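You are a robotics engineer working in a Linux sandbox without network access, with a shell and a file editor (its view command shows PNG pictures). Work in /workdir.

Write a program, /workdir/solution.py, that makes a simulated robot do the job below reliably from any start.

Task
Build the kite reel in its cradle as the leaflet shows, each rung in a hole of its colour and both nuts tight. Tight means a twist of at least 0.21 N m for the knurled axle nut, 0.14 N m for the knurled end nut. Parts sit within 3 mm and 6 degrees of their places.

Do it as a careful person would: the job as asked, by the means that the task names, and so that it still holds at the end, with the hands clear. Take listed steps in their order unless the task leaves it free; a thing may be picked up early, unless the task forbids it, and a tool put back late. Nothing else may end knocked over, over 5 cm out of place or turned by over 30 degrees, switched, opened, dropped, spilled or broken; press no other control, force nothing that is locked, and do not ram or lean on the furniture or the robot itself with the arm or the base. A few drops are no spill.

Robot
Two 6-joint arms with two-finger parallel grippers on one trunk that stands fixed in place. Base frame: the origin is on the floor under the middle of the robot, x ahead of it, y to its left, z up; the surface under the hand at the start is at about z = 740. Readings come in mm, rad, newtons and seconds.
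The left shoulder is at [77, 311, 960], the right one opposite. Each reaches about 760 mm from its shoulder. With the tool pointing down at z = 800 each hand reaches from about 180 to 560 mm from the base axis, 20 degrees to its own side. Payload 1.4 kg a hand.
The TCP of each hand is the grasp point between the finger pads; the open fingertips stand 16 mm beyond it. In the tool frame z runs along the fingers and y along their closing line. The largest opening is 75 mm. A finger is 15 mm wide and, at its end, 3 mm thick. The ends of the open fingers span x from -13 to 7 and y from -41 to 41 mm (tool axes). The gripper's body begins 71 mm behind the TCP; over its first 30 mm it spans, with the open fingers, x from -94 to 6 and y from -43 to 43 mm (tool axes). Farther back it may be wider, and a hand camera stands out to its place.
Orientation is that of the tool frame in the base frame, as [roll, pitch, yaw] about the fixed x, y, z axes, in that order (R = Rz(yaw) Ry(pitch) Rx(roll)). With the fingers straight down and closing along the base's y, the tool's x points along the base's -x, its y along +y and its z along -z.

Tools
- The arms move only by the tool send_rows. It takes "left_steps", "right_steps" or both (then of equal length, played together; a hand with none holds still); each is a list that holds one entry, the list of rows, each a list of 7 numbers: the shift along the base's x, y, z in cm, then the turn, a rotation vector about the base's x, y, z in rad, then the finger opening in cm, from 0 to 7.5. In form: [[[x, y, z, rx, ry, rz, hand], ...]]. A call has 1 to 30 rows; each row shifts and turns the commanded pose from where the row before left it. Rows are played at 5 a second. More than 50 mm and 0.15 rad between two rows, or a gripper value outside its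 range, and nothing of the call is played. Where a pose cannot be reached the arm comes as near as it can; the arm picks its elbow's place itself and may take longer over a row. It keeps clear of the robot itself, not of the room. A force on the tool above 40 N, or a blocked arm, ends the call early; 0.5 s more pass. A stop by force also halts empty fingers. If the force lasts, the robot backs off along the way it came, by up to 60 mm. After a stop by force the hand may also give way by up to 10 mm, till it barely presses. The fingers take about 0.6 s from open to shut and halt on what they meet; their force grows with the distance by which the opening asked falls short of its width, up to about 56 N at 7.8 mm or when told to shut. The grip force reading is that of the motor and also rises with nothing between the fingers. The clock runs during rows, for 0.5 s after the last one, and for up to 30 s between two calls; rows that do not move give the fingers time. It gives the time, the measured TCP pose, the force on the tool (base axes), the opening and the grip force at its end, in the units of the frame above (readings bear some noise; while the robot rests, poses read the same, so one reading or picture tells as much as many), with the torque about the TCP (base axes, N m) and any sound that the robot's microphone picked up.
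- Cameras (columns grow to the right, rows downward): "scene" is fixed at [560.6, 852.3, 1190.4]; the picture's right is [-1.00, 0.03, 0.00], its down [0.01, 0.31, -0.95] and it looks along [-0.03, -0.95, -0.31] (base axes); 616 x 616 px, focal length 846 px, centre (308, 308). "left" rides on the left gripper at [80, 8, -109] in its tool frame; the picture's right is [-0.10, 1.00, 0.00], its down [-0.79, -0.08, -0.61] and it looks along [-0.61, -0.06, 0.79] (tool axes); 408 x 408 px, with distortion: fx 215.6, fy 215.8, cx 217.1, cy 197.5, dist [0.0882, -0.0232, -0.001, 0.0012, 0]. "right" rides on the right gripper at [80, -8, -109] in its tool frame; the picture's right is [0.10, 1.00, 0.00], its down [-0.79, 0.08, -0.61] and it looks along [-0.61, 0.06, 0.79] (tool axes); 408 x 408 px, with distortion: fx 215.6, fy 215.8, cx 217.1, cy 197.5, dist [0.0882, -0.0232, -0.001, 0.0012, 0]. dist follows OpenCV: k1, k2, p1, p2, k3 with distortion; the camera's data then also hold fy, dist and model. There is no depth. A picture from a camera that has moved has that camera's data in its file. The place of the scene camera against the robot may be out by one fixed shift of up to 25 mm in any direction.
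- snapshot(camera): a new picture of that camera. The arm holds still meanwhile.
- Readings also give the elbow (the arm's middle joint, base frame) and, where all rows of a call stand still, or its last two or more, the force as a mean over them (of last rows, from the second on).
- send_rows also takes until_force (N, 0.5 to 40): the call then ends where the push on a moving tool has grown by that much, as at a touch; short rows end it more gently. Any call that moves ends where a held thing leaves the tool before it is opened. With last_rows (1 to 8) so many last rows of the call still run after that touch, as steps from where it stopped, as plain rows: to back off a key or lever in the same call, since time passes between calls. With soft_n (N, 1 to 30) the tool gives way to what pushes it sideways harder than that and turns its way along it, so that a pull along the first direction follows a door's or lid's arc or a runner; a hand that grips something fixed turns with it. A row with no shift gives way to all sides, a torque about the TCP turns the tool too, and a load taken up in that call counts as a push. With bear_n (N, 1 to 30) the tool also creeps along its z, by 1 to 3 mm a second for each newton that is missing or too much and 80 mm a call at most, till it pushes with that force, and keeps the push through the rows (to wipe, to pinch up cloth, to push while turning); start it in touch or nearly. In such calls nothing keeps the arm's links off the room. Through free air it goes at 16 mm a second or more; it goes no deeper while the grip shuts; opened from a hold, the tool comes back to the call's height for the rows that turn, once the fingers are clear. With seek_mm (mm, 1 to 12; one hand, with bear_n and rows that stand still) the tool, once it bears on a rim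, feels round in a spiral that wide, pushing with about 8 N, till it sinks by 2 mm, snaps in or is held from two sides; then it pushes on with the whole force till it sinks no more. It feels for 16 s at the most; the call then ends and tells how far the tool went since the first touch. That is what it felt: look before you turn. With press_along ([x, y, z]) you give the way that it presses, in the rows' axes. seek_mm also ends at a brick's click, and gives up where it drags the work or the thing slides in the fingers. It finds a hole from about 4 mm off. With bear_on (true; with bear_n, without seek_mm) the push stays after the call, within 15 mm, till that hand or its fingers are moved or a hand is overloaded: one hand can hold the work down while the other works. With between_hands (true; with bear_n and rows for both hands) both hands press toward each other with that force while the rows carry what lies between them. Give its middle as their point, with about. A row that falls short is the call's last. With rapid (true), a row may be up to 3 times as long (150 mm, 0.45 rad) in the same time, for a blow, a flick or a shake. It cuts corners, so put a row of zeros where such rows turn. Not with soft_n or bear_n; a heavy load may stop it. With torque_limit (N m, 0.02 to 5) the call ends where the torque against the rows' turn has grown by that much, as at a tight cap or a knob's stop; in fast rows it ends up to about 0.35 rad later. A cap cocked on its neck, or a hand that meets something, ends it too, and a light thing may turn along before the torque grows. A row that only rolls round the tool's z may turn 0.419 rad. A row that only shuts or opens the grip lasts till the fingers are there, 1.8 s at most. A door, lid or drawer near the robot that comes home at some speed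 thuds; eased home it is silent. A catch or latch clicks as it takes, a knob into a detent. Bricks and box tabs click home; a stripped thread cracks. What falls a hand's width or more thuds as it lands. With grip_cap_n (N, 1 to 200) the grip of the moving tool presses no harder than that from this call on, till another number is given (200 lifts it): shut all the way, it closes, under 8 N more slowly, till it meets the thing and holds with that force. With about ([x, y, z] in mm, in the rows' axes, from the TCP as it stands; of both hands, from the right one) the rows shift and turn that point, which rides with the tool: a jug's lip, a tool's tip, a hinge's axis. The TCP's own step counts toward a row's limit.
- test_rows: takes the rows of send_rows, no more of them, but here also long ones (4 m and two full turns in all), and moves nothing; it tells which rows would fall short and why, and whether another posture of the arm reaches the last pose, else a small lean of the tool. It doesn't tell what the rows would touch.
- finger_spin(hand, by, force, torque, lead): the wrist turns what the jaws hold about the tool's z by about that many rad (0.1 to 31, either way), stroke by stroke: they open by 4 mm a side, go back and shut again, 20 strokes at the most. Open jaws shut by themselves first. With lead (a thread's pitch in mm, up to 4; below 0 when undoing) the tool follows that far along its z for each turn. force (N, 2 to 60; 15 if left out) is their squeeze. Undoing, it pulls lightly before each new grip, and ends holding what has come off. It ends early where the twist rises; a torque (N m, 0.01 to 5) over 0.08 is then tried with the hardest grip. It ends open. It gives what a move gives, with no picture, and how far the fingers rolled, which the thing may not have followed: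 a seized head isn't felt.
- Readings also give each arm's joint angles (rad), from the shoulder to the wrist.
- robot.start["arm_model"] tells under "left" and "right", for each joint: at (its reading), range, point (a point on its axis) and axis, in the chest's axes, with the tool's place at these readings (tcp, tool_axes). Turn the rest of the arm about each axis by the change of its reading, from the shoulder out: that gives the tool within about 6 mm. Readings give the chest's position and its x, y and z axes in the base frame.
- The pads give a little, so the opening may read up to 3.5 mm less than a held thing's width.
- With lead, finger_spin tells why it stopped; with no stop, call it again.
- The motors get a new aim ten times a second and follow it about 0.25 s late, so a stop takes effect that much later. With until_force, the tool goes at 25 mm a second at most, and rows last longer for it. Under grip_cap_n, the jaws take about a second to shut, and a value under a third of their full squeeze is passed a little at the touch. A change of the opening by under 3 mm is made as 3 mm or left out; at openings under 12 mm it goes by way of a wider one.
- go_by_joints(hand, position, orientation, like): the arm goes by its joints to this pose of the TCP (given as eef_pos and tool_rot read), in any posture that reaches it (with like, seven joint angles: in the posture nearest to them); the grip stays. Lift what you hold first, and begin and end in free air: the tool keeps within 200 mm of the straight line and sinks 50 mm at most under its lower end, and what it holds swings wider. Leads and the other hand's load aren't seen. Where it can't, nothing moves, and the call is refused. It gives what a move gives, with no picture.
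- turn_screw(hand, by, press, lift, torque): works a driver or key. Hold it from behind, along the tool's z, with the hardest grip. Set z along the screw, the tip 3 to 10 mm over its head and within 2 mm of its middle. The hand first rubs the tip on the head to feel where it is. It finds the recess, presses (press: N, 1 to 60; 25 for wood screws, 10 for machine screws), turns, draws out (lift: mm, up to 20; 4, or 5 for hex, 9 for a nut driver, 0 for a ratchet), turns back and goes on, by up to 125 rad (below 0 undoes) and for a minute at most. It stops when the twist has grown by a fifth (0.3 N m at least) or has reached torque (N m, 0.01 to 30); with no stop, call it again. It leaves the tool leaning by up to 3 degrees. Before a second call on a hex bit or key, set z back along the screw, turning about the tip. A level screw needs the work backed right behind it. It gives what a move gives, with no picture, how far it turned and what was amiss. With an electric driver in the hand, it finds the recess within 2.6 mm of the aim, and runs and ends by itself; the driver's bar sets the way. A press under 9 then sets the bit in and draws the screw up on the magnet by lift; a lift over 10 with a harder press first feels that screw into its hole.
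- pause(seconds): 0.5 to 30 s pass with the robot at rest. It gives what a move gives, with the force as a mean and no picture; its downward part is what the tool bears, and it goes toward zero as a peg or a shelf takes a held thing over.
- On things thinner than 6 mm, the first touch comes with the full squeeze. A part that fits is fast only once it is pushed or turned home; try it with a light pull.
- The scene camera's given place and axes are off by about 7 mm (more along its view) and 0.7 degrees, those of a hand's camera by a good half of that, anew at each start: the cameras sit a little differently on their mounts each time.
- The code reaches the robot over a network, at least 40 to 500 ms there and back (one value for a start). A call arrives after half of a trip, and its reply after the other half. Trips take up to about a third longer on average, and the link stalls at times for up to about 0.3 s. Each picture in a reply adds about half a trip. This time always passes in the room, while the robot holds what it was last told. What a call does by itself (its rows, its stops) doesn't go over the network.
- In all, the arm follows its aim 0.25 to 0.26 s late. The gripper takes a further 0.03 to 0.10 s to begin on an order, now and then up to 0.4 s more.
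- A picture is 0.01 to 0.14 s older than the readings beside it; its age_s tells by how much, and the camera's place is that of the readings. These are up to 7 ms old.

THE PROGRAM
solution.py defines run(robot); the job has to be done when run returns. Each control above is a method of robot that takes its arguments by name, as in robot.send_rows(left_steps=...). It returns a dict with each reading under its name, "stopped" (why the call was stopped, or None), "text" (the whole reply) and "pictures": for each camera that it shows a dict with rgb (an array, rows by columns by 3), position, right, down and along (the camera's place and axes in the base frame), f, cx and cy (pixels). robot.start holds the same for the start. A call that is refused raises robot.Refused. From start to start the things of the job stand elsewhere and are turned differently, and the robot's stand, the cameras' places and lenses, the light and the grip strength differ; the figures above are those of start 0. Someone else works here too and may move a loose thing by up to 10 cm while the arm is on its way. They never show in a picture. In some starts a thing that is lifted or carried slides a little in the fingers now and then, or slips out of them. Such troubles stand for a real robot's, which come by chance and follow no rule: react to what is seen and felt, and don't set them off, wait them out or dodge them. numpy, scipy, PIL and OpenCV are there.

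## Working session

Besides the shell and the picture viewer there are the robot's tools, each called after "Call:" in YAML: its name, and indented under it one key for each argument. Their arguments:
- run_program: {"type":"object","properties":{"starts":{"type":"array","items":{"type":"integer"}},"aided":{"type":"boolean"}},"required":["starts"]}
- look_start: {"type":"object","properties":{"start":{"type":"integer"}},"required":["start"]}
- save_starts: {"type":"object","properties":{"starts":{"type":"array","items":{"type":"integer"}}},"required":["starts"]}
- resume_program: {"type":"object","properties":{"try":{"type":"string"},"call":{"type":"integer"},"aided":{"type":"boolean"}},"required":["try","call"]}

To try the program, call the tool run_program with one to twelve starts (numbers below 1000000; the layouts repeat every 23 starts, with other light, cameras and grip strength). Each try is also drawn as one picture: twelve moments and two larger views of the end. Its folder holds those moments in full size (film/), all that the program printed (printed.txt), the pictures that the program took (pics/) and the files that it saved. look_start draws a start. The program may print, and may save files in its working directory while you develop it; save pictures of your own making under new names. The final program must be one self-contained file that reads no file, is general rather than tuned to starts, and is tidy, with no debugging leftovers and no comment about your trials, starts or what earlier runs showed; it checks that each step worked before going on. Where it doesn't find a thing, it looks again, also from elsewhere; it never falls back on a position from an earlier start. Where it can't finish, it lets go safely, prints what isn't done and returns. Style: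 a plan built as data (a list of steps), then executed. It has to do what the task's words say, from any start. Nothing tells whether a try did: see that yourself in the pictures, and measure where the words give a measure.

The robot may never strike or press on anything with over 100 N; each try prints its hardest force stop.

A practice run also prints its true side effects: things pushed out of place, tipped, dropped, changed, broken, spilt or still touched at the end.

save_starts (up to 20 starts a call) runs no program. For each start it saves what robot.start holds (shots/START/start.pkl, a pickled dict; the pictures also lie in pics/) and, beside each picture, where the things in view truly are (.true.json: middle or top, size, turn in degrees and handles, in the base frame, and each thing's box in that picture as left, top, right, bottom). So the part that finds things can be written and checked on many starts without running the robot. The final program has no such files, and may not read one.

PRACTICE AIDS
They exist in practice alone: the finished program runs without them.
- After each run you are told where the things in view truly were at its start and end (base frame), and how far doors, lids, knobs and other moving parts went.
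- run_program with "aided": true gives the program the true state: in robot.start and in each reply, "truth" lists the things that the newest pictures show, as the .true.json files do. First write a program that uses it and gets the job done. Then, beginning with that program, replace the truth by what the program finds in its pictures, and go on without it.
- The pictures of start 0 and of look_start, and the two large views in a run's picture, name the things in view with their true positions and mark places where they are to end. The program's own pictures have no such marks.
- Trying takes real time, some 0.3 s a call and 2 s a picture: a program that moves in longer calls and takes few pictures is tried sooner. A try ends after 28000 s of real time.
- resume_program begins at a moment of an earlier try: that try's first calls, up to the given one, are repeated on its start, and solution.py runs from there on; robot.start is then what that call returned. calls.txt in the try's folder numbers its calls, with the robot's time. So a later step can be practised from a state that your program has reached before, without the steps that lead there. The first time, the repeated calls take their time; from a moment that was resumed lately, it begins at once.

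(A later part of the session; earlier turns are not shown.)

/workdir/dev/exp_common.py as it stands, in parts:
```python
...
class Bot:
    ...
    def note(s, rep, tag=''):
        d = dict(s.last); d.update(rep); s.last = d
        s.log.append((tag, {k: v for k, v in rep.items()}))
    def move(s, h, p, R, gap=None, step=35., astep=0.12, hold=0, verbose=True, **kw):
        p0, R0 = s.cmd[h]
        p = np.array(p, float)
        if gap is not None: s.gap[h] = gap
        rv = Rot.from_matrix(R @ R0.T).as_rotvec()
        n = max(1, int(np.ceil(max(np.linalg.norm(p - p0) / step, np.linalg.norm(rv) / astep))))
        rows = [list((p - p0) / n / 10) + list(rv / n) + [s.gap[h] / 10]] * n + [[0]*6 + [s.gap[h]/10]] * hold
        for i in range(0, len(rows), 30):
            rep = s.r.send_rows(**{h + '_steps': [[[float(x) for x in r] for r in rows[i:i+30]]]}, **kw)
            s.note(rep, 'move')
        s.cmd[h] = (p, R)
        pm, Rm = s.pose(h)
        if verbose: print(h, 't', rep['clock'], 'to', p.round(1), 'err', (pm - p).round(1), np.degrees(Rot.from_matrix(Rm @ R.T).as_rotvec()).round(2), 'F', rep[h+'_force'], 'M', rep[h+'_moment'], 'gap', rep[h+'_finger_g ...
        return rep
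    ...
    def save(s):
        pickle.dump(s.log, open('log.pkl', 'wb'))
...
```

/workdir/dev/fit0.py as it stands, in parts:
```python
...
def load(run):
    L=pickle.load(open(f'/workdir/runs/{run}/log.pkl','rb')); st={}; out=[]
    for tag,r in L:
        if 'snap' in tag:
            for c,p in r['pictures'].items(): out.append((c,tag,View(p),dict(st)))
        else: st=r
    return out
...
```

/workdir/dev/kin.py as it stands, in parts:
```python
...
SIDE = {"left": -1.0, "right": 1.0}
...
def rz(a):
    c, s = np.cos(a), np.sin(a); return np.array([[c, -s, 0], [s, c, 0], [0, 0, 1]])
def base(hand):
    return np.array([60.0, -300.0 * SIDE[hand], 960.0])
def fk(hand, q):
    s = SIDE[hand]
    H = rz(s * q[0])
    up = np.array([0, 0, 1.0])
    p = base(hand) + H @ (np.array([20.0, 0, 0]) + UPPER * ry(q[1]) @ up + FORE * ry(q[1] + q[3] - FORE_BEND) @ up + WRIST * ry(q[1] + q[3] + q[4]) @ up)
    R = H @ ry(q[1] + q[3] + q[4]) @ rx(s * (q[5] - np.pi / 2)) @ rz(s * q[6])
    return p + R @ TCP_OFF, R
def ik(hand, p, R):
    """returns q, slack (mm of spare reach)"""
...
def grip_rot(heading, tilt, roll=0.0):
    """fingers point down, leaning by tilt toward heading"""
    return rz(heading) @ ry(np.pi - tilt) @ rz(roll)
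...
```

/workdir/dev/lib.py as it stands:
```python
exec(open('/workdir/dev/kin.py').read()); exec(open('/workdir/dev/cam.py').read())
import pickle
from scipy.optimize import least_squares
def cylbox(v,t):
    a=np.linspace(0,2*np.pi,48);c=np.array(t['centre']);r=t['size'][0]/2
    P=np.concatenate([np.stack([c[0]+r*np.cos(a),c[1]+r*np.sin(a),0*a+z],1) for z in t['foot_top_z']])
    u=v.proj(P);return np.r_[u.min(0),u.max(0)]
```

View /workdir/start0/pics/000_scene.png

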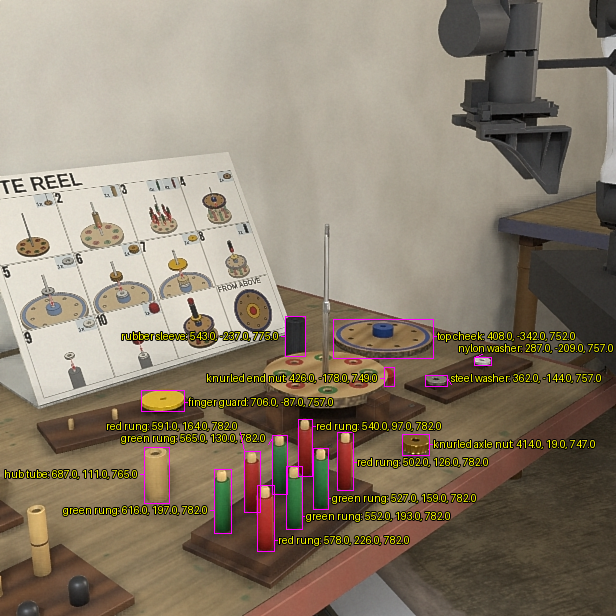

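```bash
cd /workdir && cat tools/tab.py tools/mont.py dev/layouts.py && python3 tools/tab.py 0 23 && ls runs/007_start11/pics | head -40 && cat shots/0/pics/000_scene.true.json | head -c 1500
```

```text
import json,pickle,numpy as np,sys
for s in range(int(sys.argv[1]),int(sys.argv[2])):
    T={}
    for c in ['scene','left','right']:
        for t in json.load(open(f'shots/{s}/pics/000_{c}.true.json'))['things']:
            T[(t['name'],tuple(t['centre']))]=t
    d=pickle.load(open(f'shots/{s}/start.pkl','rb'))
    print('==',s,'L',d['left_eef_pos'],'R',d['right_eef_pos'],'cam',d['pictures']['scene']['position'],d['pictures']['scene']['f'], 'chest',d['chest position'])
    r=[t for t in T.values() if 'rung' in t['name']]
    print('  rungs',len(r),np.mean([t['centre'] for t in r],0).round(),r[0]['yaw'],r[0]['size'], end=' ')
    for t in T.values():
        if 'rung' not in t['name']:
            print('|',t['name'].replace('knurled ',''),[int(x) for x in t['centre']],('TILT%d'%t['tilt'] if t['tilt'] else ''),end='')
    print()
import sys
from PIL import Image, ImageDraw
def mont(files,cols,out,size=None,labels=None):
    ims=[Image.open(f).convert('RGB') for f in files]
    if size: ims=[i.resize((size,int(size*i.height/i.width)),Image.LANCZOS) for i in ims]
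    w=max(i.width for i in ims);h=max(i.height for i in ims)
    rows=(len(ims)+cols-1)//cols
    M=Image.new('RGB',(w*cols,h*rows))
    for k,i in enumerate(ims):
        M.paste(i,((k%cols)*w,(k//cols)*h))
        ImageDraw.Draw(M).text(((k%cols)*w+3,(k//cols)*h+3),labels[k] if labels else files[k][-30:],fill=(255,255,0))
    M.save(out)
if __name__=='__main__':
    mont(sys.argv[4:],int(sys.argv[2]),sys.argv[1],int(sys.argv[3]) or None)
LAYOUTS={(408, -342): (0, [510, -85]), (729, -206): (1, [620, 0]), (694, -330): (2, [620, -100]), (644, -226): (3, [570, 0]), (637, -147): (4, [570, 50]), (637, -239): (5, [570, -50]), (673, -378): (6, [570, -150]), (681, -154): (7, [570, 50]), (666, -171): (8, [570, 50]), (646, -274): (9, [570, -50]), (707, -251): (10, [620, 0]), (709, -192): (11, [620, 50]), (681, -274): (12, [570, 0]), (684, -212): (13, [570, 0]), (695, -236): (14, [620, 0]), (757, -238): (15, [620, 0]), (680, -191): (16, [570, 50]), (704, -313): (17, [620, -100]), (700, -305): (18, [620, -100]), (642, -232): (19, [570, 0]), (680, -216): (20, [620, 0]), (658, -314): (21, [570, -100]), (690, -195): (22, [570, 50])}
== 0 L [256.3, 463.4, 1025.5] R [251.6, -109.2, 1030.6] cam [ 560.6  852.3 1190.4] 846.2 chest [-0.1, -0.1, 960.0]
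  rungs 8 [559. 162. 782.] -127.0 [14.0, 14.0, 67.0] | top cheek [408, -342, 752] | hub tube [687, 111, 765] | steel washer [362, -144, 757] | finger guard [706, -87, 757] | rubber sleeve [543, -237, 775] | nylon washer [287, -209, 757] | axle nut [414, 19, 747] | end nut [426, -178, 749] 
== 1 L [305.3, 309.1, 1029.5] R [271.7, -24.8, 997.7] cam [ 187.1  771.2 1168.6] 674.3 chest [0.0, -0.0, 960.1]
  rungs 8 [518. 206. 782.] -84.0 [14.0, 14.0, 67.0] | top cheek [729, -206, 752] | hub tube [522, 349, 765] | steel washer [559, -148, 757] | finger guard [702, 149, 757] | rubber sleeve [622, 340, 775] | nylon washer [531, -244, 757] | axle nut [741, -347, 747] | end nut [452, -10, 749] 
== 2 L [301.1, 145.9, 997.7] R [303.1, -141.1, 997.8] cam [  134.1 -1092.   1412.9] 846.2 chest [0.1, 0.1, 960.1]
  rungs 8 [505.  96. 782.] -116.0 [14.0, 14.0, 67.0] | top cheek [694, -330, 752] | hub tube [617, 225, 765] | steel washer [510, -257, 757] | finger guard [753, 61, 757] | rubber sleeve [750, -96, 775] | nylon washer [526, -356, 757] | axle nut [452, -87, 747] | end nut [478, -172, 749] 
== 3 L [291.3, 267.6, 1022.4] R [272.8, -10.5, 998.1] cam [ 398.1 -791.8 1264.2] 569.7 chest [-0.1, 0.1, 959.9]
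  rungs 8 [507. 213. 782.] -88.0 [14.0, 14.0, 67.0] | top cheek [644, -226, 752] | hub tube [579, 343, 765] | steel washer [462, -168, 757] | finger guard [686, 147, 757] | rubber sleeve [401, 278, 775] | nylon washer [471, -267, 757] | axle nut [706, 36, 747] | end nut [434, -43, 749] 
== 4 L [326.5, 222.2, 997.8] R [295.3, -406.2, 995.7] cam [  84.2  861.7 1106.7] 667.7 chest [0.0, 0.1, 960.0]
  rungs 8 [448. 249. 782.] -106.0 [14.0, 14.0, 67.0] | top cheek [637, -147, 752] | hub tube [702, 28, 765] | steel washer [432, -111, 757] | finger guard [703, 226, 757] | rubber sleeve [386, 391, 775] | nylon washer [434, -211, 757] | axle nut [748, -43, 747] | end nut [515, -265, 749] 
== 5 L [238.7, 484.8, 996.5] R [267.2, -59.9, 997.8] cam [ 241.5 -772.3 1263.4] 633.5 chest [-0.2, -0.0, 960.2]
  rungs 8 [498. 158. 782.] -88.0 [14.0, 14.0, 67.0] | top cheek [637, -239, 752] | hub tube [721, 182, 765] | steel washer [427, -212, 757] | finger guard [625, 96, 757] | rubber sleeve [701, 271, 775] | nylon washer [417, -311, 757] | axle nut [461, -82, 747] | end nut [526, -353, 749] 
== 6 L [277.1, 443.1, 996.8] R [353.2, -231.9, 997.7] cam [ -200.3 -1048.3  1200.2] 803.5 chest [0.1, 0.0, 960.0]
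  rungs 8 [496.  97. 782.] -83.0 [14.0, 14.0, 67.0] | top cheek [673, -378, 752] | hub tube [700, -16, 765] | steel washer [489, -286, 757] | finger guard [632, 39, 757] | rubber sleeve [422, -197, 775] | nylon washer [495, -386, 757] | axle nut [451, -331, 752] TILT40| end nut [398, -265, 749] 
== 7 L [205.7, 513.8, 997.3] R [270.9, -38.5, 998.0] cam [ 384.1 -781.5 1105. ] 794.7 chest [0.2, -0.2, 960.2]
  rungs 8 [464. 286. 782.] -102.0 [14.0, 14.0, 67.0] | top cheek [681, -154, 752] | hub tube [712, 125, 765] | steel washer [481, -115, 757] | finger guard [625, 255, 757] | rubber sleeve [758, 342, 775] | nylon washer [477, -215, 757] | axle nut [561, -264, 747] | end nut [377, -191, 749] 
== 8 L [296.8, 261.3, 998.0] R [270.4, -40.6, 998.0] cam [ 223.9 -712.1 1140.8] 694.6 chest [0.1, -0.0, 960.1]
  rungs 8 [470. 292. 782.] -98.0 [14.0, 14.0, 67.0] | top cheek [666, -171, 752] | hub tube [748, 316, 765] | steel washer [404, -106, 757] | finger guard [648, 209, 757] | rubber sleeve [731, 130, 775] | nylon washer [413, -205, 757] | axle nut [410, 78, 747] | end nut [502, -112, 749] 
== 9 L [288.1, 168.1, 998.0] R [266.2, -59.9, 997.7] cam [   53.2 -1128.2  1392.8] 846.2 chest [0.0, -0.1, 960.0]
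  rungs 8 [516. 166. 782.] -89.0 [14.0, 14.0, 67.0] | top cheek [646, -274, 752] | hub tube [396, 273, 765] | steel washer [487, -208, 757] | finger guard [626, 121, 757] | rubber sleeve [802, 204, 775] | nylon washer [489, -308, 757] | axle nut [408, -125, 747] | end nut [506, -374, 757] 
== 10 L [325.9, 222.3, 998.0] R [288.3, -422.1, 995.8] cam [ 407.1 -865.5 1221.5] 835.2 chest [0.0, 0.2, 960.3]
  rungs 8 [510. 204. 782.] -80.0 [14.0, 14.0, 67.0] | top cheek [707, -251, 752] | hub tube [768, 139, 765] | steel washer [550, -153, 757] | finger guard [653, 154, 757] | rubber sleeve [615, 344, 775] | nylon washer [546, -253, 757] | axle nut [453, -213, 747] | end nut [575, -289, 757] 
== 11 L [210.0, 513.5, 993.0] R [269.0, -46.7, 998.0] cam [  20.4 -985.3 1303.1] 846.2 chest [0.1, -0.1, 960.0]
  rungs 8 [550. 293. 782.] -111.0 [14.0, 14.0, 67.0] | top cheek [709, -192, 752] | hub tube [721, 265, 773] | steel washer [526, -82, 757] | finger guard [740, 197, 757] | rubber sleeve [471, 93, 775] | nylon washer [502, -179, 757] | axle nut [749, -50, 747] | end nut [468, -136, 755] TILT25
== 12 L [339.7, 272.0, 997.8] R [272.8, -15.7, 998.1] cam [  134.5 -1114.2  1291.3] 846.2 chest [-0.0, -0.1, 960.0]
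  rungs 8 [480. 251. 782.] -100.0 [14.0, 14.0, 67.0] | top cheek [681, -274, 752] | hub tube [572, 163, 765] | steel washer [436, -127, 757] | finger guard [661, 187, 757] | rubber sleeve [582, 306, 775] | nylon washer [472, -220, 757] | axle nut [392, -12, 747] | end nut [455, 84, 749] 
== 13 L [224.1, 497.5, 996.7] R [288.4, -418.9, 995.0] cam [-304.4 1487.9 1356.4] 846.2 chest [0.0, 0.1, 960.1]
  rungs 8 [504. 260. 782.] -86.0 [14.0, 14.0, 67.0] | top cheek [684, -212, 752] | hub tube [725, 129, 765] | steel washer [514, -166, 757] | finger guard [647, 202, 757] | rubber sleeve [737, 77, 775] | nylon washer [501, -265, 757] | axle nut [421, -36, 747] | end nut [389, -163, 749] 
== 14 L [237.3, 486.0, 997.3] R [279.7, -433.8, 996.0] cam [ 194.6 -867.  1078.2] 612.4 chest [-0.0, 0.1, 960.0]
  rungs 8 [503. 204. 782.] -85.0 [14.0, 14.0, 67.0] | top cheek [695, -236, 752] | hub tube [663, 344, 765] | steel washer [483, -121, 757] | finger guard [771, 157, 757] | rubber sleeve [745, -107, 775] | nylon washer [500, -219, 757] | axle nut [595, -119, 747] | end nut [540, -293, 755] TILT28
== 15 L [313.5, 240.0, 998.0] R [265.1, -67.0, 998.0] cam [  95.3  713.3 1083.9] 595.5 chest [0.0, 0.0, 960.0]
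  rungs 8 [536. 232. 782.] -106.0 [14.0, 14.0, 67.0] | top cheek [757, -238, 752] | hub tube [432, 203, 765] | steel washer [512, -134, 757] | finger guard [667, 156, 757] | rubber sleeve [663, 337, 775] | nylon washer [489, -231, 757] | axle nut [449, -5, 747] | end nut [606, -215, 749] 
== 16 L [199.4, 519.0, 998.3] R [271.6, -33.0, 998.1] cam [ 225.3 -692.9 1277.1] 790.2 chest [-0.1, 0.0, 959.9]
  rungs 8 [514. 297. 782.] -90.0 [14.0, 14.0, 67.0] | top cheek [680, -191, 752] | hub tube [727, 159, 765] | steel washer [513, -97, 757] | finger guard [626, 216, 757] | rubber sleeve [425, 318, 775] | nylon washer [521, -197, 757] | axle nut [405, 26, 747] | end nut [417, -163, 749] 
== 17 L [304.2, 137.9, 997.6] R [307.8, -128.6, 998.3] cam [ 185.3  657.2 1154.5] 675.9 chest [-0.1, 0.1, 960.0]
  rungs 8 [515. 125. 782.] -101.0 [14.0, 14.0, 67.0] | top cheek [704, -313, 752] | hub tube [625, 91, 765] | steel washer [509, -265, 757] | finger guard [751, 50, 757] | rubber sleeve [622, 26, 775] | nylon washer [492, -364, 757] | axle nut [764, -73, 747] | end nut [466, -179, 749] 
== 18 L [300.1, 146.9, 1021.8] R [314.2, -115.1, 998.0] cam [ 231.1 -752.9 1240.5] 630.1 chest [-0.1, -0.1, 960.0]
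  rungs 8 [504. 113. 782.] -105.0 [14.0, 14.0, 67.0] | top cheek [700, -305, 752] | hub tube [762, 197, 765] | steel washer [470, -157, 757] | finger guard [679, 62, 757] | rubber sleeve [622, 239, 775] | nylon washer [473, -257, 757] | axle nut [430, -19, 747] | end nut [546, -247, 749] 
== 19 L [326.7, 221.1, 997.8] R [292.6, -413.7, 997.1] cam [ 154.   730.9 1179.5] 717.9 chest [-0.1, 0.0, 960.0]
  rungs 8 [485. 260. 782.] -113.0 [14.0, 14.0, 67.0] | top cheek [642, -232, 752] | hub tube [731, 274, 765] | steel washer [485, -145, 757] | finger guard [640, 166, 757] | rubber sleeve [698, 19, 775] | nylon washer [485, -245, 757] | axle nut [438, -64, 747] | end nut [438, -151, 754] TILT21
== 20 L [331.7, 215.4, 997.9] R [262.8, -77.0, 997.9] cam [ 199.  -735.7 1266.1] 539.6 chest [0.0, 0.1, 960.1]
  rungs 8 [556. 210. 782.] -96.0 [14.0, 14.0, 67.0] | top cheek [680, -216, 752] | hub tube [669, 213, 765] | steel washer [544, -128, 757] | finger guard [795, 166, 757] | rubber sleeve [467, 165, 775] | nylon washer [533, -227, 757] | axle nut [454, -242, 747] | end nut [500, -304, 755] TILT26
== 21 L [256.1, 463.3, 995.6] R [312.8, -117.3, 997.9] cam [ 404.5 -833.8 1266.7] 661.0 chest [0.1, -0.1, 959.9]
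  rungs 8 [501. 115. 782.] -107.0 [14.0, 14.0, 67.0] | top cheek [658, -314, 752] | hub tube [729, -115, 765] | steel washer [486, -257, 757] | finger guard [638, 67, 757] | rubber sleeve [725, 185, 775] | nylon washer [483, -357, 757] | axle nut [423, -107, 747] | end nut [541, -210, 749] 
== 22 L [298.1, 259.2, 997.6] R [272.1, -21.0, 997.8] cam [ 351.2 -757.8 1248.3] 624.8 chest [0.1, -0.1, 960.0]
  rungs 8 [451. 270. 782.] -84.0 [14.0, 14.0, 67.0] | top cheek [690, -195, 752] | hub tube [730, 134, 765] | steel washer [500, -89, 757] | finger guard [623, 267, 757] | rubber sleeve [709, 337, 775] | nylon washer [499, -189, 757] | axle nut [618, -76, 747] | end nut [412, -196, 749] 
000_left.json
000_left.png
000_right.json
000_right.png
000_scene.json
000_scene.png
006_right.json
006_right.png
008_right.json
008_right.png
011_right.json
011_right.png
013_right.json
013_right.png
016_right.json
016_right.png
018_right.json
018_right.png
020_right.json
020_right.png
023_right.json
023_right.png
025_right.json
025_right.png
027_right.json
027_right.png
034_left.json
034_left.png
036_left.json
036_left.png
038_left.json
038_left.png
041_left.json
041_left.png
043_left.json
043_left.png
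045_left.json
045_left.png
048_left.json
048_left.png
{"time_s": 0.0, "things": [{"name": "red rung", "centre": [578.0, 226.0, 782.0], "size": [14.0, 14.0, 67.0], "yaw": -127.0, "tilt": 0, "foot_top_z": [748.0, 815.0], "box": [257, 485, 274, 551]}, {"name": "green rung", "centre": [552.0, 193.0, 782.0], "size": [14.0, 14.0, 67.0], "yaw": -127.0, "tilt": 0, "foot_top_z": [748.0, 815.0], "box": [286, 466, 302, 529]}, {"name": "red rung", "centre": [502.0, 126.0, 782.0], "size": [14.0, 14.0, 67.0], "yaw": -127.0, "tilt": 0, "foot_top_z": [748.0, 815.0], "box": [337, 432, 353, 490]}, {"name": "green rung", "centre": [565.0, 130.0, 782.0], "size": [14.0, 14.0, 67.0], "yaw": -127.0, "tilt": 0, "foot_top_z": [748.0, 815.0], "box": [272, 435, 287, 494]}, {"name": "red rung", "centre": [591.0, 164.0, 782.0], "size": [14.0, 14.0, 67.0], "yaw": -127.0, "tilt": 0, "foot_top_z": [748.0, 815.0], "box": [244, 451, 260, 512]}, {"name": "green rung", "centre": [527.0, 159.0, 782.0], "size": [14.0, 14.0, 67.0], "yaw": -127.0, "tilt": 0, "foot_top_z": [748.0, 815.0], "box": [313, 448, 328, 509]}, {"name": "red rung", "centre": [540.0, 97.0, 782.0], "size": [14.0, 14.0, 67.0], "yaw": -127.0, "tilt": 0, "foot_top_z": [748.0, 815.0], "box": [298, 419, 312, 476]}, {"name": "green rung", "centre": [616.0, 197.0, 782.0], "size": [14.0, 14.0, 67.0], "yaw": -127.0, "tilt": 0, "foot_top_z": [748.0, 815.0], "box": [214, 469, 231, 533]}, {"name": "top cheek", "centre": [408.0, -342.0, 752.0], "size": [150.0, 150.0, 23.0], "yaw": -118.0, "tilt": 0, "foot_top_
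```

```bash
cd /workdir && python3 tools/mont.py /tmp/m.png 4 408 $(ls runs/007_start0/pics/*.png | sed -n '1,16p') && ls runs/007_start0/pics/*.png | head -50
```

```text
runs/007_start0/pics/000_left.png
runs/007_start0/pics/000_right.png
runs/007_start0/pics/000_scene.png
runs/007_start0/pics/006_right.png
runs/007_start0/pics/008_right.png
runs/007_start0/pics/011_right.png
runs/007_start0/pics/013_right.png
runs/007_start0/pics/016_right.png
runs/007_start0/pics/018_right.png
runs/007_start0/pics/020_right.png
runs/007_start0/pics/023_right.png
runs/007_start0/pics/025_right.png
runs/007_start0/pics/028_right.png
runs/007_start0/pics/030_right.png
runs/007_start0/pics/032_right.png
runs/007_start0/pics/035_right.png
runs/007_start0/pics/037_right.png
runs/007_start0/pics/043_left.png
runs/007_start0/pics/046_left.png
runs/007_start0/pics/048_left.png
runs/007_start0/pics/051_left.png
runs/007_start0/pics/053_left.png
runs/007_start0/pics/055_left.png
runs/007_start0/pics/058_left.png
runs/007_start0/pics/060_left.png
runs/007_start0/pics/063_left.png
runs/007_start0/pics/065_left.png
runs/007_start0/pics/067_left.png
runs/007_start0/pics/070_left.png
runs/007_start0/pics/072_left.png
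runs/007_start0/pics/076_scene.png
runs/007_start0/pics/079_left.png
runs/007_start0/pics/086_right.png
runs/007_start0/pics/092_left.png
runs/007_start0/pics/098_right.png
runs/007_start0/pics/104_right.png
runs/007_start0/pics/110_right.png
runs/007_start0/pics/116_left.png
runs/007_start0/pics/122_right.png
```

View /tmp/m.png

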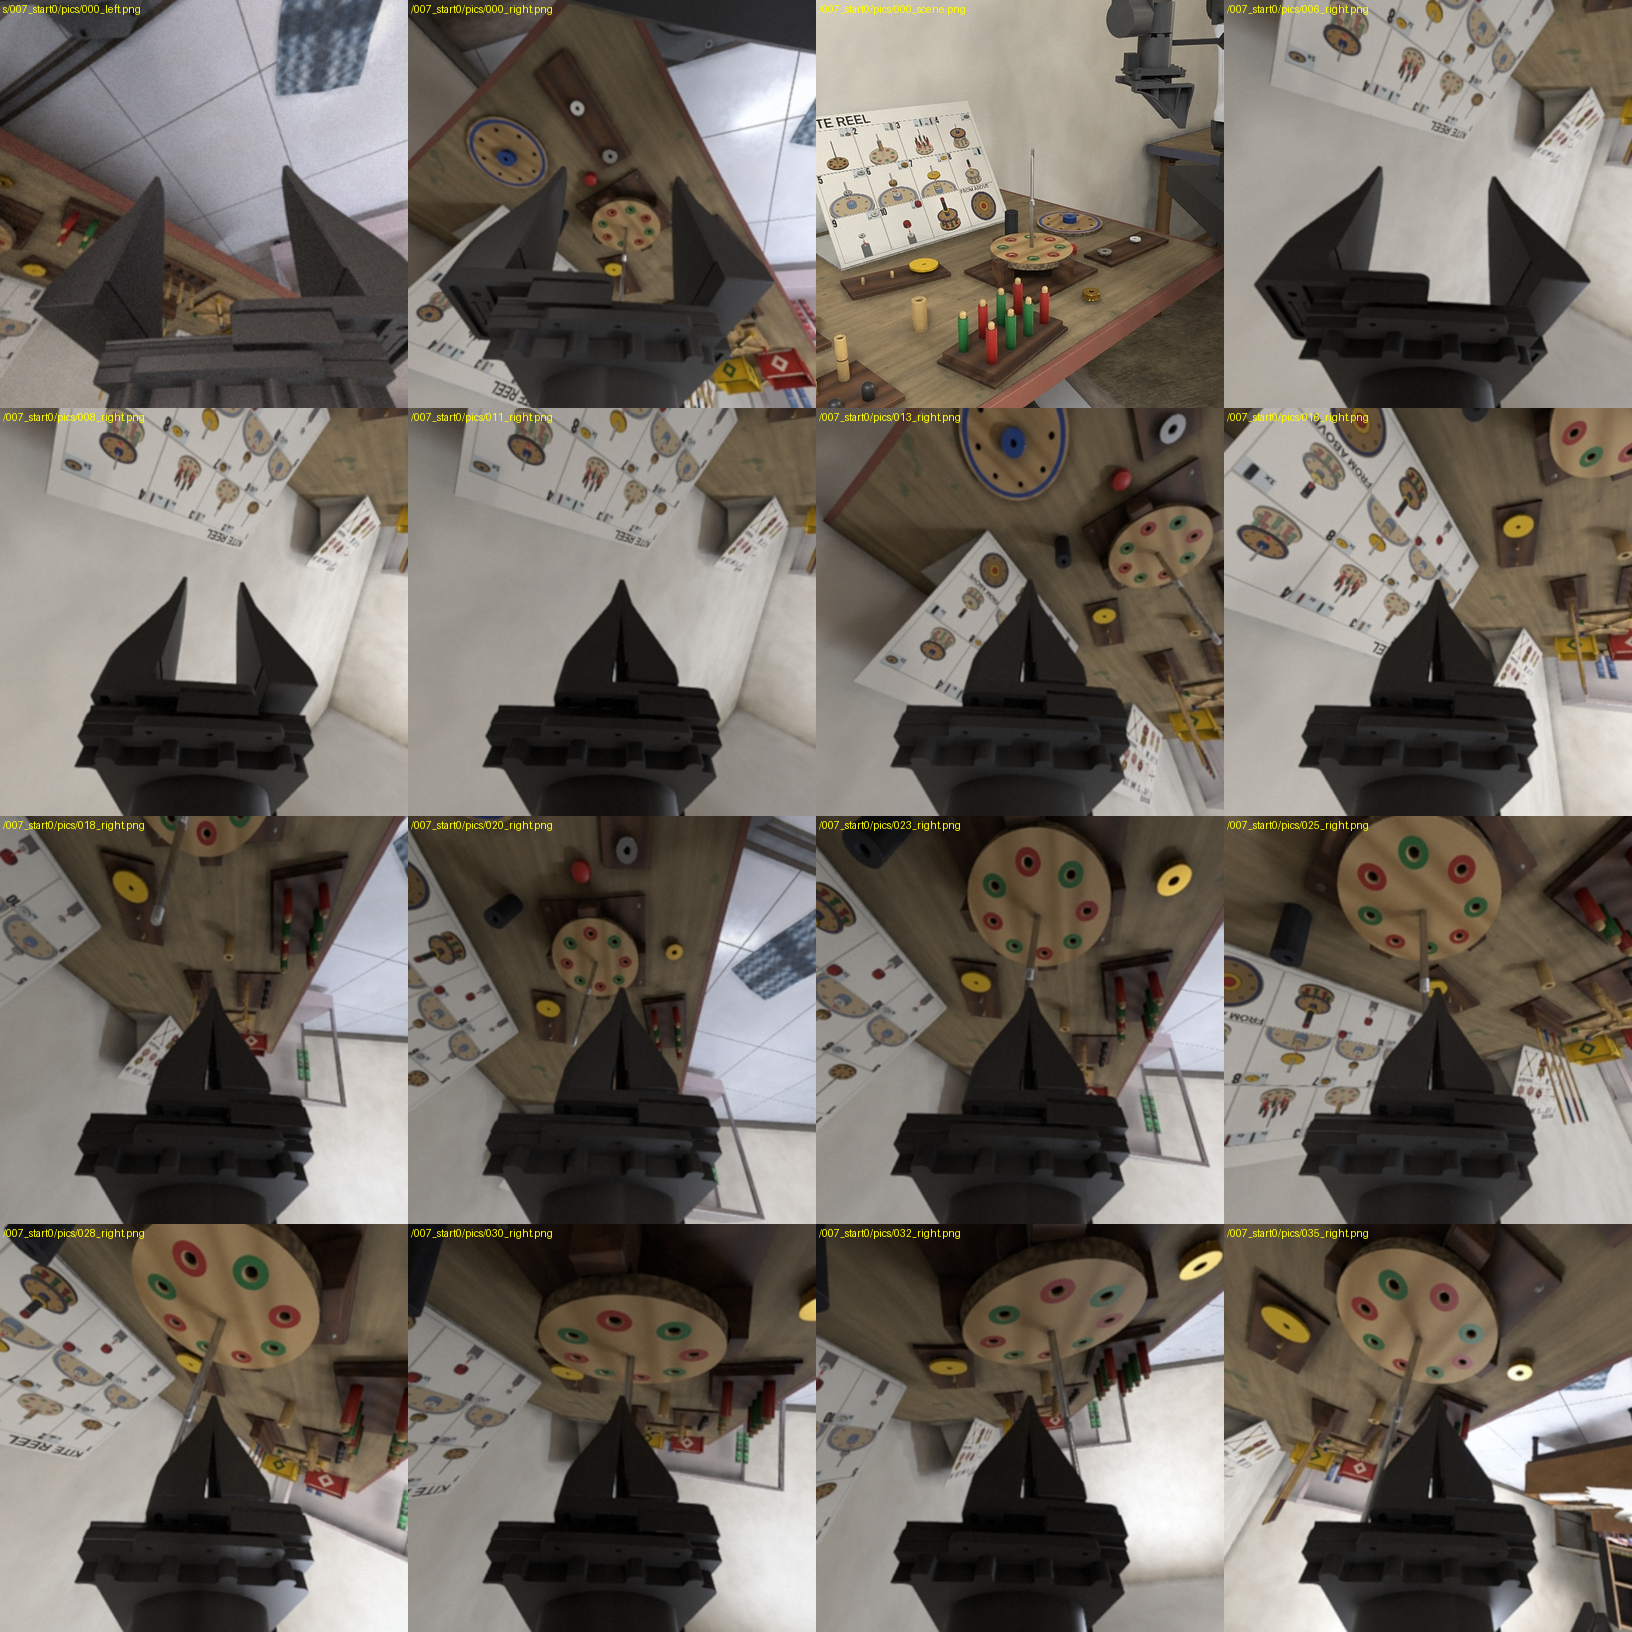

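```bash
cd /workdir && python3 - <<'E'
s=open('dev/exp_common.py').read()
s=s.replace("        s.cmd[h] = (p, R)\n        pm, Rm","        s.cmd[h] = (p, R); s.log[-1][1]['cmd']=(h,p,R)\n        pm, Rm")
open('dev/exp_common.py','w').write(s)
E
cat > dev/e5.py <<'E'
def run(robot):
    b = Bot(robot); rng=np.random.default_rng(0)
    mv=lambda h,p,R,**k: b.move(h,p,R,verbose=False,**k)
    for h in SIDE: mv(h, base(h)+[230,0,60], grip_rot(0,0.3))
    for h in SIDE:
        s=SIDE[h]
        for psi,r,z,a,dh in ((0.0,560,920,55,0),(0.0,600,1020,55,30)):
            p=base(h)+rz(s*psi)@[r,0,0]; p[2]=z; R=grip_rot(s*psi+s*np.radians(dh),np.radians(a))
            mv(h,p,R); b.note(robot.pause(seconds=1),'pause')
            q0=ik(h,p,R)[0]
            # triangular sweeps of all joints together
            for k in list(range(1,9))+list(range(7,-9,-1))+list(range(-7,1)):
                mv(h,*fk(h,q0+np.radians(0.2*k)*np.array([0.5,0.5,0,0.5,1,1,1])))
            for k in range(14):
                mv(h,*fk(h,q0+np.radians(rng.normal(size=7))*np.array([0.5,0.5,0,0.5,1,1,1])),hold=k%2*3)
        mv(h, base(h)+[230,0,60], grip_rot(0,0.3))
    b.save()
E
cat dev/kin.py dev/exp_common.py dev/e5.py > solution.py
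```

```text
(no output)
```

Call:
run_program:
  starts: [7]
  aided: true

```text
start 7: the program ran to its end; ended at 246 s after 196 calls; force stops 0; side effects: none; picture: runs/008_start7/film.png
truly, at the start (base frame, mm): red rung middle [454.0, 353.0, 782.0], turned -102.0 degrees; green rung middle [445.0, 312.0, 782.0], turned -102.0 degrees; red rung middle [427.0, 230.0, 782.0], turned -102.0 degrees; green rung middle [483.0, 261.0, 782.0], turned -102.0 degrees; red rung middle [492.0, 302.0, 782.0], turned -102.0 degrees; green rung middle [436.0, 271.0, 782.0], turned -102.0 degrees; red rung middle [474.0, 220.0, 782.0], turned -102.0 degrees; green rung middle [501.0, 343.0, 782.0], turned -102.0 degrees; top cheek middle [681.0, -154.0, 752.0], turned -98.0 degrees; hub tube middle [712.0, 125.0, 765.0], turned 72.0 degrees; steel washer middle [481.0, -115.0, 757.0], turned -93.0 degrees; finger guard middle [625.0, 255.0, 757.0], turned -91.0 degrees; rubber sleeve middle [758.0, 342.0, 775.0], turned -146.0 degrees; nylon washer middle [477.0, -215.0, 757.0], turned -93.0 degrees; knurled axle nut middle [561.0, -264.0, 747.0], turned -16.0 degrees; knurled end nut middle [377.0, -191.0, 749.0], turned 109.0 degrees
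truly, at the end (base frame, mm): red rung middle [454.0, 353.0, 782.0], turned -102.0 degrees; green rung middle [445.0, 312.0, 782.0], turned -102.0 degrees; red rung middle [427.0, 230.0, 782.0], turned -102.0 degrees; green rung middle [483.0, 261.0, 782.0], turned -102.0 degrees; red rung middle [492.0, 302.0, 782.0], turned -102.0 degrees; green rung middle [436.0, 271.0, 782.0], turned -102.0 degrees; red rung middle [474.0, 220.0, 782.0], turned -102.0 degrees; green rung middle [501.0, 343.0, 782.0], turned -102.0 degrees; top cheek middle [681.0, -154.0, 752.0], turned -98.0 degrees; hub tube middle [712.0, 125.0, 765.0], turned 72.0 degrees; steel washer middle [481.0, -115.0, 757.0], turned -93.0 degrees; finger guard middle [625.0, 255.0, 757.0], turned -91.0 degrees; rubber sleeve middle [758.0, 342.0, 775.0], turned -146.0 degrees; nylon washer middle [477.0, -215.0, 757.0], turned -93.0 degrees; knurled axle nut middle [561.0, -264.0, 747.0], turned -16.0 degrees; knurled end nut middle [377.0, -191.0, 749.0], turned 109.0 degrees
```

```bash
cd /workdir && cat > /tmp/a.py <<'E'
exec(open('/workdir/dev/lib.py').read())
L=pickle.load(open('runs/008_start7/log.pkl','rb'))
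np.set_printoptions(linewidth=200,suppress=True,precision=2)
i=0
for tag,r in L[2:52]:
    if 'cmd' not in r: print('pause',np.degrees(np.array(r['left_joint angles'])-qc)[[0,1,3,4,5,6]]); continue
    h,p,R=r['cmd']; qc=ik(h,p,R)[0]; qm=np.array(r[h+'_joint angles'])
    if i==0: q0=qc
    i+=1
    ix=[0,1,3,4,5,6]
    print(h,'cmd',np.degrees(qc-q0)[ix],'meas',np.degrees(qm-q0)[ix],'err',np.degrees(qm-qc)[ix],np.array(r[h+'_force']))
print(L[5][1]['text'])
E
python3 /tmp/a.py
```

```text
left cmd [0. 0. 0. 0. 0. 0.] meas [-0.17 -0.21  0.    0.23 -0.27  0.  ] err [-0.17 -0.21  0.    0.23 -0.27  0.  ] [-4.1  0.5 -0.4]
pause [-0.29 -0.21  0.    0.23 -0.27  0.  ]
left cmd [0.1 0.1 0.1 0.2 0.2 0.2] meas [-0.11 -0.04  0.12  0.23  0.3   0.17] err [-0.21 -0.14  0.02  0.03  0.1  -0.03] [-1.1 -0.2  0.4]
left cmd [0.2 0.2 0.2 0.4 0.4 0.4] meas [0.   0.07 0.23 0.34 0.3  0.17] err [-0.2  -0.13  0.03 -0.06 -0.1  -0.23] [-2.  -0.1  0. ]
left cmd [0.3 0.3 0.3 0.6 0.6 0.6] meas [0.17 0.19 0.29 0.63 0.53 0.69] err [-0.13 -0.11 -0.01  0.03 -0.07  0.09] [-0.2  0.5  0. ]
left cmd [0.4 0.4 0.4 0.8 0.8 0.8] meas [0.29 0.3  0.29 0.69 0.58 0.69] err [-0.11 -0.1  -0.11 -0.11 -0.22 -0.11] [-0.3  0.1  0. ]
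left cmd [0.5 0.5 0.5 1.  1.  1. ] meas [0.52 0.36 0.69 0.69 1.21 0.92] err [ 0.02 -0.14  0.19 -0.31  0.21 -0.08] [-2.3  0.4 -0.2]
left cmd [0.6 0.6 0.6 1.2 1.2 1.2] meas [0.52 0.47 0.69 1.09 0.99 1.09] err [-0.08 -0.13  0.09 -0.11 -0.21 -0.11] [-0.3 -0.2 -0.1]
left cmd [0.7 0.7 0.7 1.4 1.4 1.4] meas [0.8  0.47 0.92 1.2  1.62 1.32] err [ 0.1  -0.23  0.22 -0.2   0.22 -0.08] [ 0.4 -0.4  0.7]
left cmd [0.8 0.8 0.8 1.6 1.6 1.6] meas [0.69 0.59 0.92 1.83 1.39 1.38] err [-0.11 -0.21  0.12  0.23 -0.21 -0.22] [-2.2  0.3  0.3]
left cmd [0.7 0.7 0.7 1.4 1.4 1.4] meas [0.69 0.59 0.92 1.32 1.39 1.38] err [-0.01 -0.11  0.22 -0.08 -0.01 -0.02] [-1.6 -0.6  0.8]
left cmd [0.6 0.6 0.6 1.2 1.2 1.2] meas [0.52 0.59 0.81 1.09 1.27 1.38] err [-0.08 -0.01  0.21 -0.11  0.07  0.18] [ 1.  -0.5 -0.3]
left cmd [0.5 0.5 0.5 1.  1.  1. ] meas [0.52 0.47 0.92 0.8  1.21 0.92] err [ 0.02 -0.03  0.42 -0.2   0.21 -0.08] [-2.3  0.   0.4]
left cmd [0.4 0.4 0.4 0.8 0.8 0.8] meas [0.52 0.47 0.29 1.03 1.1  0.92] err [ 0.12  0.07 -0.11  0.23  0.3   0.12] [-1.8 -0.3  0.3]
left cmd [0.3 0.3 0.3 0.6 0.6 0.6] meas [0.17 0.36 0.63 0.4  0.53 0.69] err [-0.13  0.06  0.33 -0.2  -0.07  0.09] [-0.6  0.3 -0.6]
left cmd [0.2 0.2 0.2 0.4 0.4 0.4] meas [0.29 0.3  0.41 0.23 0.7  0.57] err [ 0.09  0.1   0.21 -0.17  0.3   0.17] [ 1.9 -0.6 -0.5]
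left cmd [0.1 0.1 0.1 0.2 0.2 0.2] meas [0.11 0.19 0.23 0.34 0.13 0.4 ] err [ 0.01  0.09  0.13  0.14 -0.07  0.2 ] [-0.6  0.3 -0.5]
left cmd [ 0. -0.  0. -0.  0.  0.] meas [ 0.11  0.19  0.   -0.    0.3   0.29] err [ 0.11  0.19  0.   -0.    0.3   0.29] [-2.3 -0.2 -0.3]
left cmd [-0.1 -0.1 -0.1 -0.2 -0.2 -0.2] meas [ 0.   -0.04  0.12 -0.4   0.01 -0.17] err [ 0.1   0.06  0.22 -0.2   0.21  0.03] [ 2.4 -0.1  0.6]
left cmd [-0.2 -0.2 -0.2 -0.4 -0.4 -0.4] meas [-0.11 -0.1  -0.11 -0.4   0.01 -0.17] err [ 0.09  0.1   0.09 -0.    0.41  0.23] [ 1.4 -1.9 -0.7]
left cmd [-0.3 -0.3 -0.3 -0.6 -0.6 -0.6] meas [-0.29 -0.21 -0.28 -0.46 -0.68 -0.4 ] err [ 0.01  0.09  0.02  0.14 -0.08  0.2 ] [-0.4 -0.3 -0.8]
left cmd [-0.4 -0.4 -0.4 -0.8 -0.8 -0.8] meas [-0.29 -0.44 -0.4  -0.69 -0.5  -0.52] err [ 0.11 -0.04  0.    0.11  0.3   0.28] [1.6 0.2 1.5]
left cmd [-0.5 -0.5 -0.5 -1.  -1.  -1. ] meas [-0.52 -0.5  -0.11 -1.2  -0.91 -0.97] err [-0.02  0.    0.39 -0.2   0.09  0.03] [ 0.7 -0.4 -0.1]
left cmd [-0.6 -0.6 -0.6 -1.2 -1.2 -1.2] meas [-0.57 -0.61 -0.57 -0.86 -0.91 -0.97] err [ 0.03 -0.01  0.03  0.34  0.29  0.23] [-0.7 -0.7 -0.6]
left cmd [-0.7 -0.7 -0.7 -1.4 -1.4 -1.4] meas [-0.92 -0.61 -0.68 -1.26 -1.42 -1.09] err [-0.22  0.09  0.02  0.14 -0.02  0.31] [ 0.  -0.3 -0.9]
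left cmd [-0.8 -0.8 -0.8 -1.6 -1.6 -1.6] meas [-0.92 -0.73 -0.68 -1.61 -1.59 -1.49] err [-0.12  0.07  0.12 -0.01  0.01  0.11] [-1.1 -1.2  0. ]
left cmd [-0.7 -0.7 -0.7 -1.4 -1.4 -1.4] meas [-0.8  -0.84 -0.28 -1.78 -1.48 -1.49] err [-0.1  -0.14  0.42 -0.38 -0.08 -0.09] [1.4 0.5 0.1]
left cmd [-0.6 -0.6 -0.6 -1.2 -1.2 -1.2] meas [-0.57 -0.73 -0.51 -1.2  -1.02 -1.38] err [ 0.03 -0.13  0.09 -0.    0.18 -0.18] [-2.2 -0.4 -0.4]
left cmd [-0.5 -0.5 -0.5 -1.  -1.  -1. ] meas [-0.69 -0.61 -0.11 -1.26 -1.31 -1.32] err [-0.19 -0.11  0.39 -0.26 -0.31 -0.32] [-3.3 -0.1  0. ]
left cmd [-0.4 -0.4 -0.4 -0.8 -0.8 -0.8] meas [-0.52 -0.5  -0.51 -0.69 -0.91 -0.8 ] err [-0.12 -0.1  -0.11  0.11 -0.11 -0.  ] [-1.7  0.8 -0.9]
left cmd [-0.3 -0.3 -0.3 -0.6 -0.6 -0.6] meas [-0.52 -0.44  0.   -1.09 -0.91 -0.8 ] err [-0.22 -0.14  0.3  -0.49 -0.31 -0.2 ] [ 0.6 -0.9  0.4]
left cmd [-0.2 -0.2 -0.2 -0.4 -0.4 -0.4] meas [-0.29 -0.33 -0.28 -0.46 -0.39 -0.69] err [-0.09 -0.13 -0.08 -0.06  0.01 -0.29] [-1.1  0.2  1. ]
left cmd [-0.1 -0.1 -0.1 -0.2 -0.2 -0.2] meas [-0.11 -0.21 -0.11 -0.29 -0.22 -0.17] err [-0.01 -0.11 -0.01 -0.09 -0.02  0.03] [2.6 0.7 0.3]
left cmd [ 0. -0.  0. -0.  0.  0.] meas [-0.11 -0.1   0.12 -0.17 -0.1  -0.17] err [-0.11 -0.1   0.12 -0.17 -0.1  -0.17] [-0.9  0.3 -1. ]
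left cmd [ 0.06 -0.07  0.05 -0.54  0.36  1.3 ] meas [ 0.11 -0.04  0.   -0.57  0.41  1.2 ] err [ 0.05  0.03 -0.05 -0.04  0.05 -0.1 ] [-0.3  0.6 -0.1]
left cmd [ 0.47 -0.35 -0.31  0.04 -2.33 -0.22] meas [ 0.4  -0.04 -0.28 -0.06 -2.39  0.  ] err [-0.07  0.31  0.03 -0.1  -0.07  0.22] [ 0.7  0.1 -0.5]
left cmd [-0.62 -0.37 -0.16  0.41  1.04 -0.13] meas [-0.69 -0.33  0.29 -0.29  0.99 -0.11] err [-0.06  0.04  0.45 -0.7  -0.06  0.01] [ 3.5 -1.  -0.6]
left cmd [ 0.68 -0.33  0.45  0.09 -0.74 -0.92] meas [ 0.57 -0.21  0.63 -0.   -0.62 -0.8 ] err [-0.11  0.12  0.18 -0.1   0.12  0.12] [ 2.4  0.5 -1.1]
left cmd [-0.23  0.11 -0.1  -0.16  0.54  0.21] meas [-0.17  0.19 -0.17 -0.06  0.53  0.  ] err [ 0.06  0.08 -0.06  0.1  -0.01 -0.21] [-1.7  0.   0.8]
left cmd [ 0.18 -0.33  0.39  1.49 -1.26  1.51] meas [ 0.11 -0.1   0.12  1.72 -1.08  1.32] err [-0.06  0.23 -0.27  0.22  0.18 -0.2 ] [ 0.3  0.1 -0.1]
left cmd [ 0.67  0.39 -0.16  1.46  1.96  1.8 ] meas [ 0.57  0.19 -0.17  1.6   2.02  1.72] err [-0.1  -0.2  -0.01  0.14  0.06 -0.08] [-1.1  0.2  0.8]
left cmd [ 0.66  0.18 -0.    0.66 -1.29  0.4 ] meas [ 0.69  0.07  0.41  0.51 -1.02  0.57] err [ 0.03 -0.1   0.41 -0.14  0.27  0.18] [1.1 0.1 0.3]
left cmd [ 0.21  0.35 -0.33 -0.44 -1.17  1.74] meas [ 0.29  0.19  0.12 -0.46 -1.02  1.6 ] err [ 0.07 -0.16  0.45 -0.02  0.15 -0.14] [-1.9 -1.1  0.2]
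left cmd [-0.25  0.16  0.79  1.32  0.63 -2.2 ] meas [-0.11  0.07  1.04  1.2   0.81 -2.12] err [ 0.13 -0.09  0.24 -0.12  0.18  0.08] [-0.5  0.3  0.5]
left cmd [ 0.03  0.34 -0.31  1.82 -1.32 -0.66] meas [ 0.    0.19  0.12  1.43 -1.08 -0.57] err [-0.03 -0.15  0.43 -0.39  0.24  0.09] [-4.7 -0.9 -0.7]
left cmd [ 0.47  0.02  0.09 -0.63 -0.38 -1.09] meas [ 0.52  0.07  0.23 -0.4  -0.5  -0.69] err [ 0.05  0.05  0.14  0.23 -0.13  0.4 ] [ 1.8  0.4 -0.1]
left cmd [-0.64  0.32  0.65 -0.75  1.69 -0.29] meas [-0.52  0.19  0.69 -0.69  1.67 -0.29] err [ 0.12 -0.13  0.04  0.07 -0.02  0.  ] [2.1 0.  0.4]
left cmd [ 0.79 -0.22  0.12  1.03  0.16 -0.59] meas [ 0.92 -0.33  0.69  0.63  0.53 -0.52] err [ 0.13 -0.11  0.57 -0.4   0.37  0.07] [ 2.  -0.2  0.1]
left cmd [ -6.29  13.63 -46.94  39.3  -29.   -22.84] meas [ -6.19  12.56 -44.51  37.53 -28.58 -22.29] err [ 0.1  -1.06  2.43 -1.77  0.42  0.55] [-5.1 -1.2 -1.2]
pause [ 0.1  -1.06  2.26 -1.77  0.42  0.55]
clock: 11.6
left_eef_pos: [617.9, 300.3, 917.0]
left_tool_rot: [3.14, 0.95, -3.138]
left_force: [-2.0, -0.1, 0.0]
left_moment: [-0.02, 0.0, -0.02]
left_finger_gap: 75.1
left_finger_force: 0.0
left_joint angles: [0.0, 0.534, 0.0, 1.662, -0.003, 1.576, 0.003]
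left_elbow: [214.1, 300.1, 1187.1]
right_eef_pos: [290.0, -301.2, 1018.9]
right_tool_rot: [-3.135, 0.3, -3.141]
right_force: [-0.2, 0.0, 0.4]
right_moment: [-0.02, 0.0, -0.01]
right_finger_gap: 75.1
right_finger_force: 0.1
right_joint angles: [0.0, -0.258, 0.0, 1.885, 1.213, 1.578, 0.0]
right_elbow: [13.2, -299.9, 1215.0]
left joints allow a turn about the tool's z of: [2.094, -2.094]
chest position: [0.2, -0.2, 960.2]
chest axes: [[1.0, 0.0, 0.0], [0.0, 1.0, 0.0], [0.0, 0.0, 1.0]]
```

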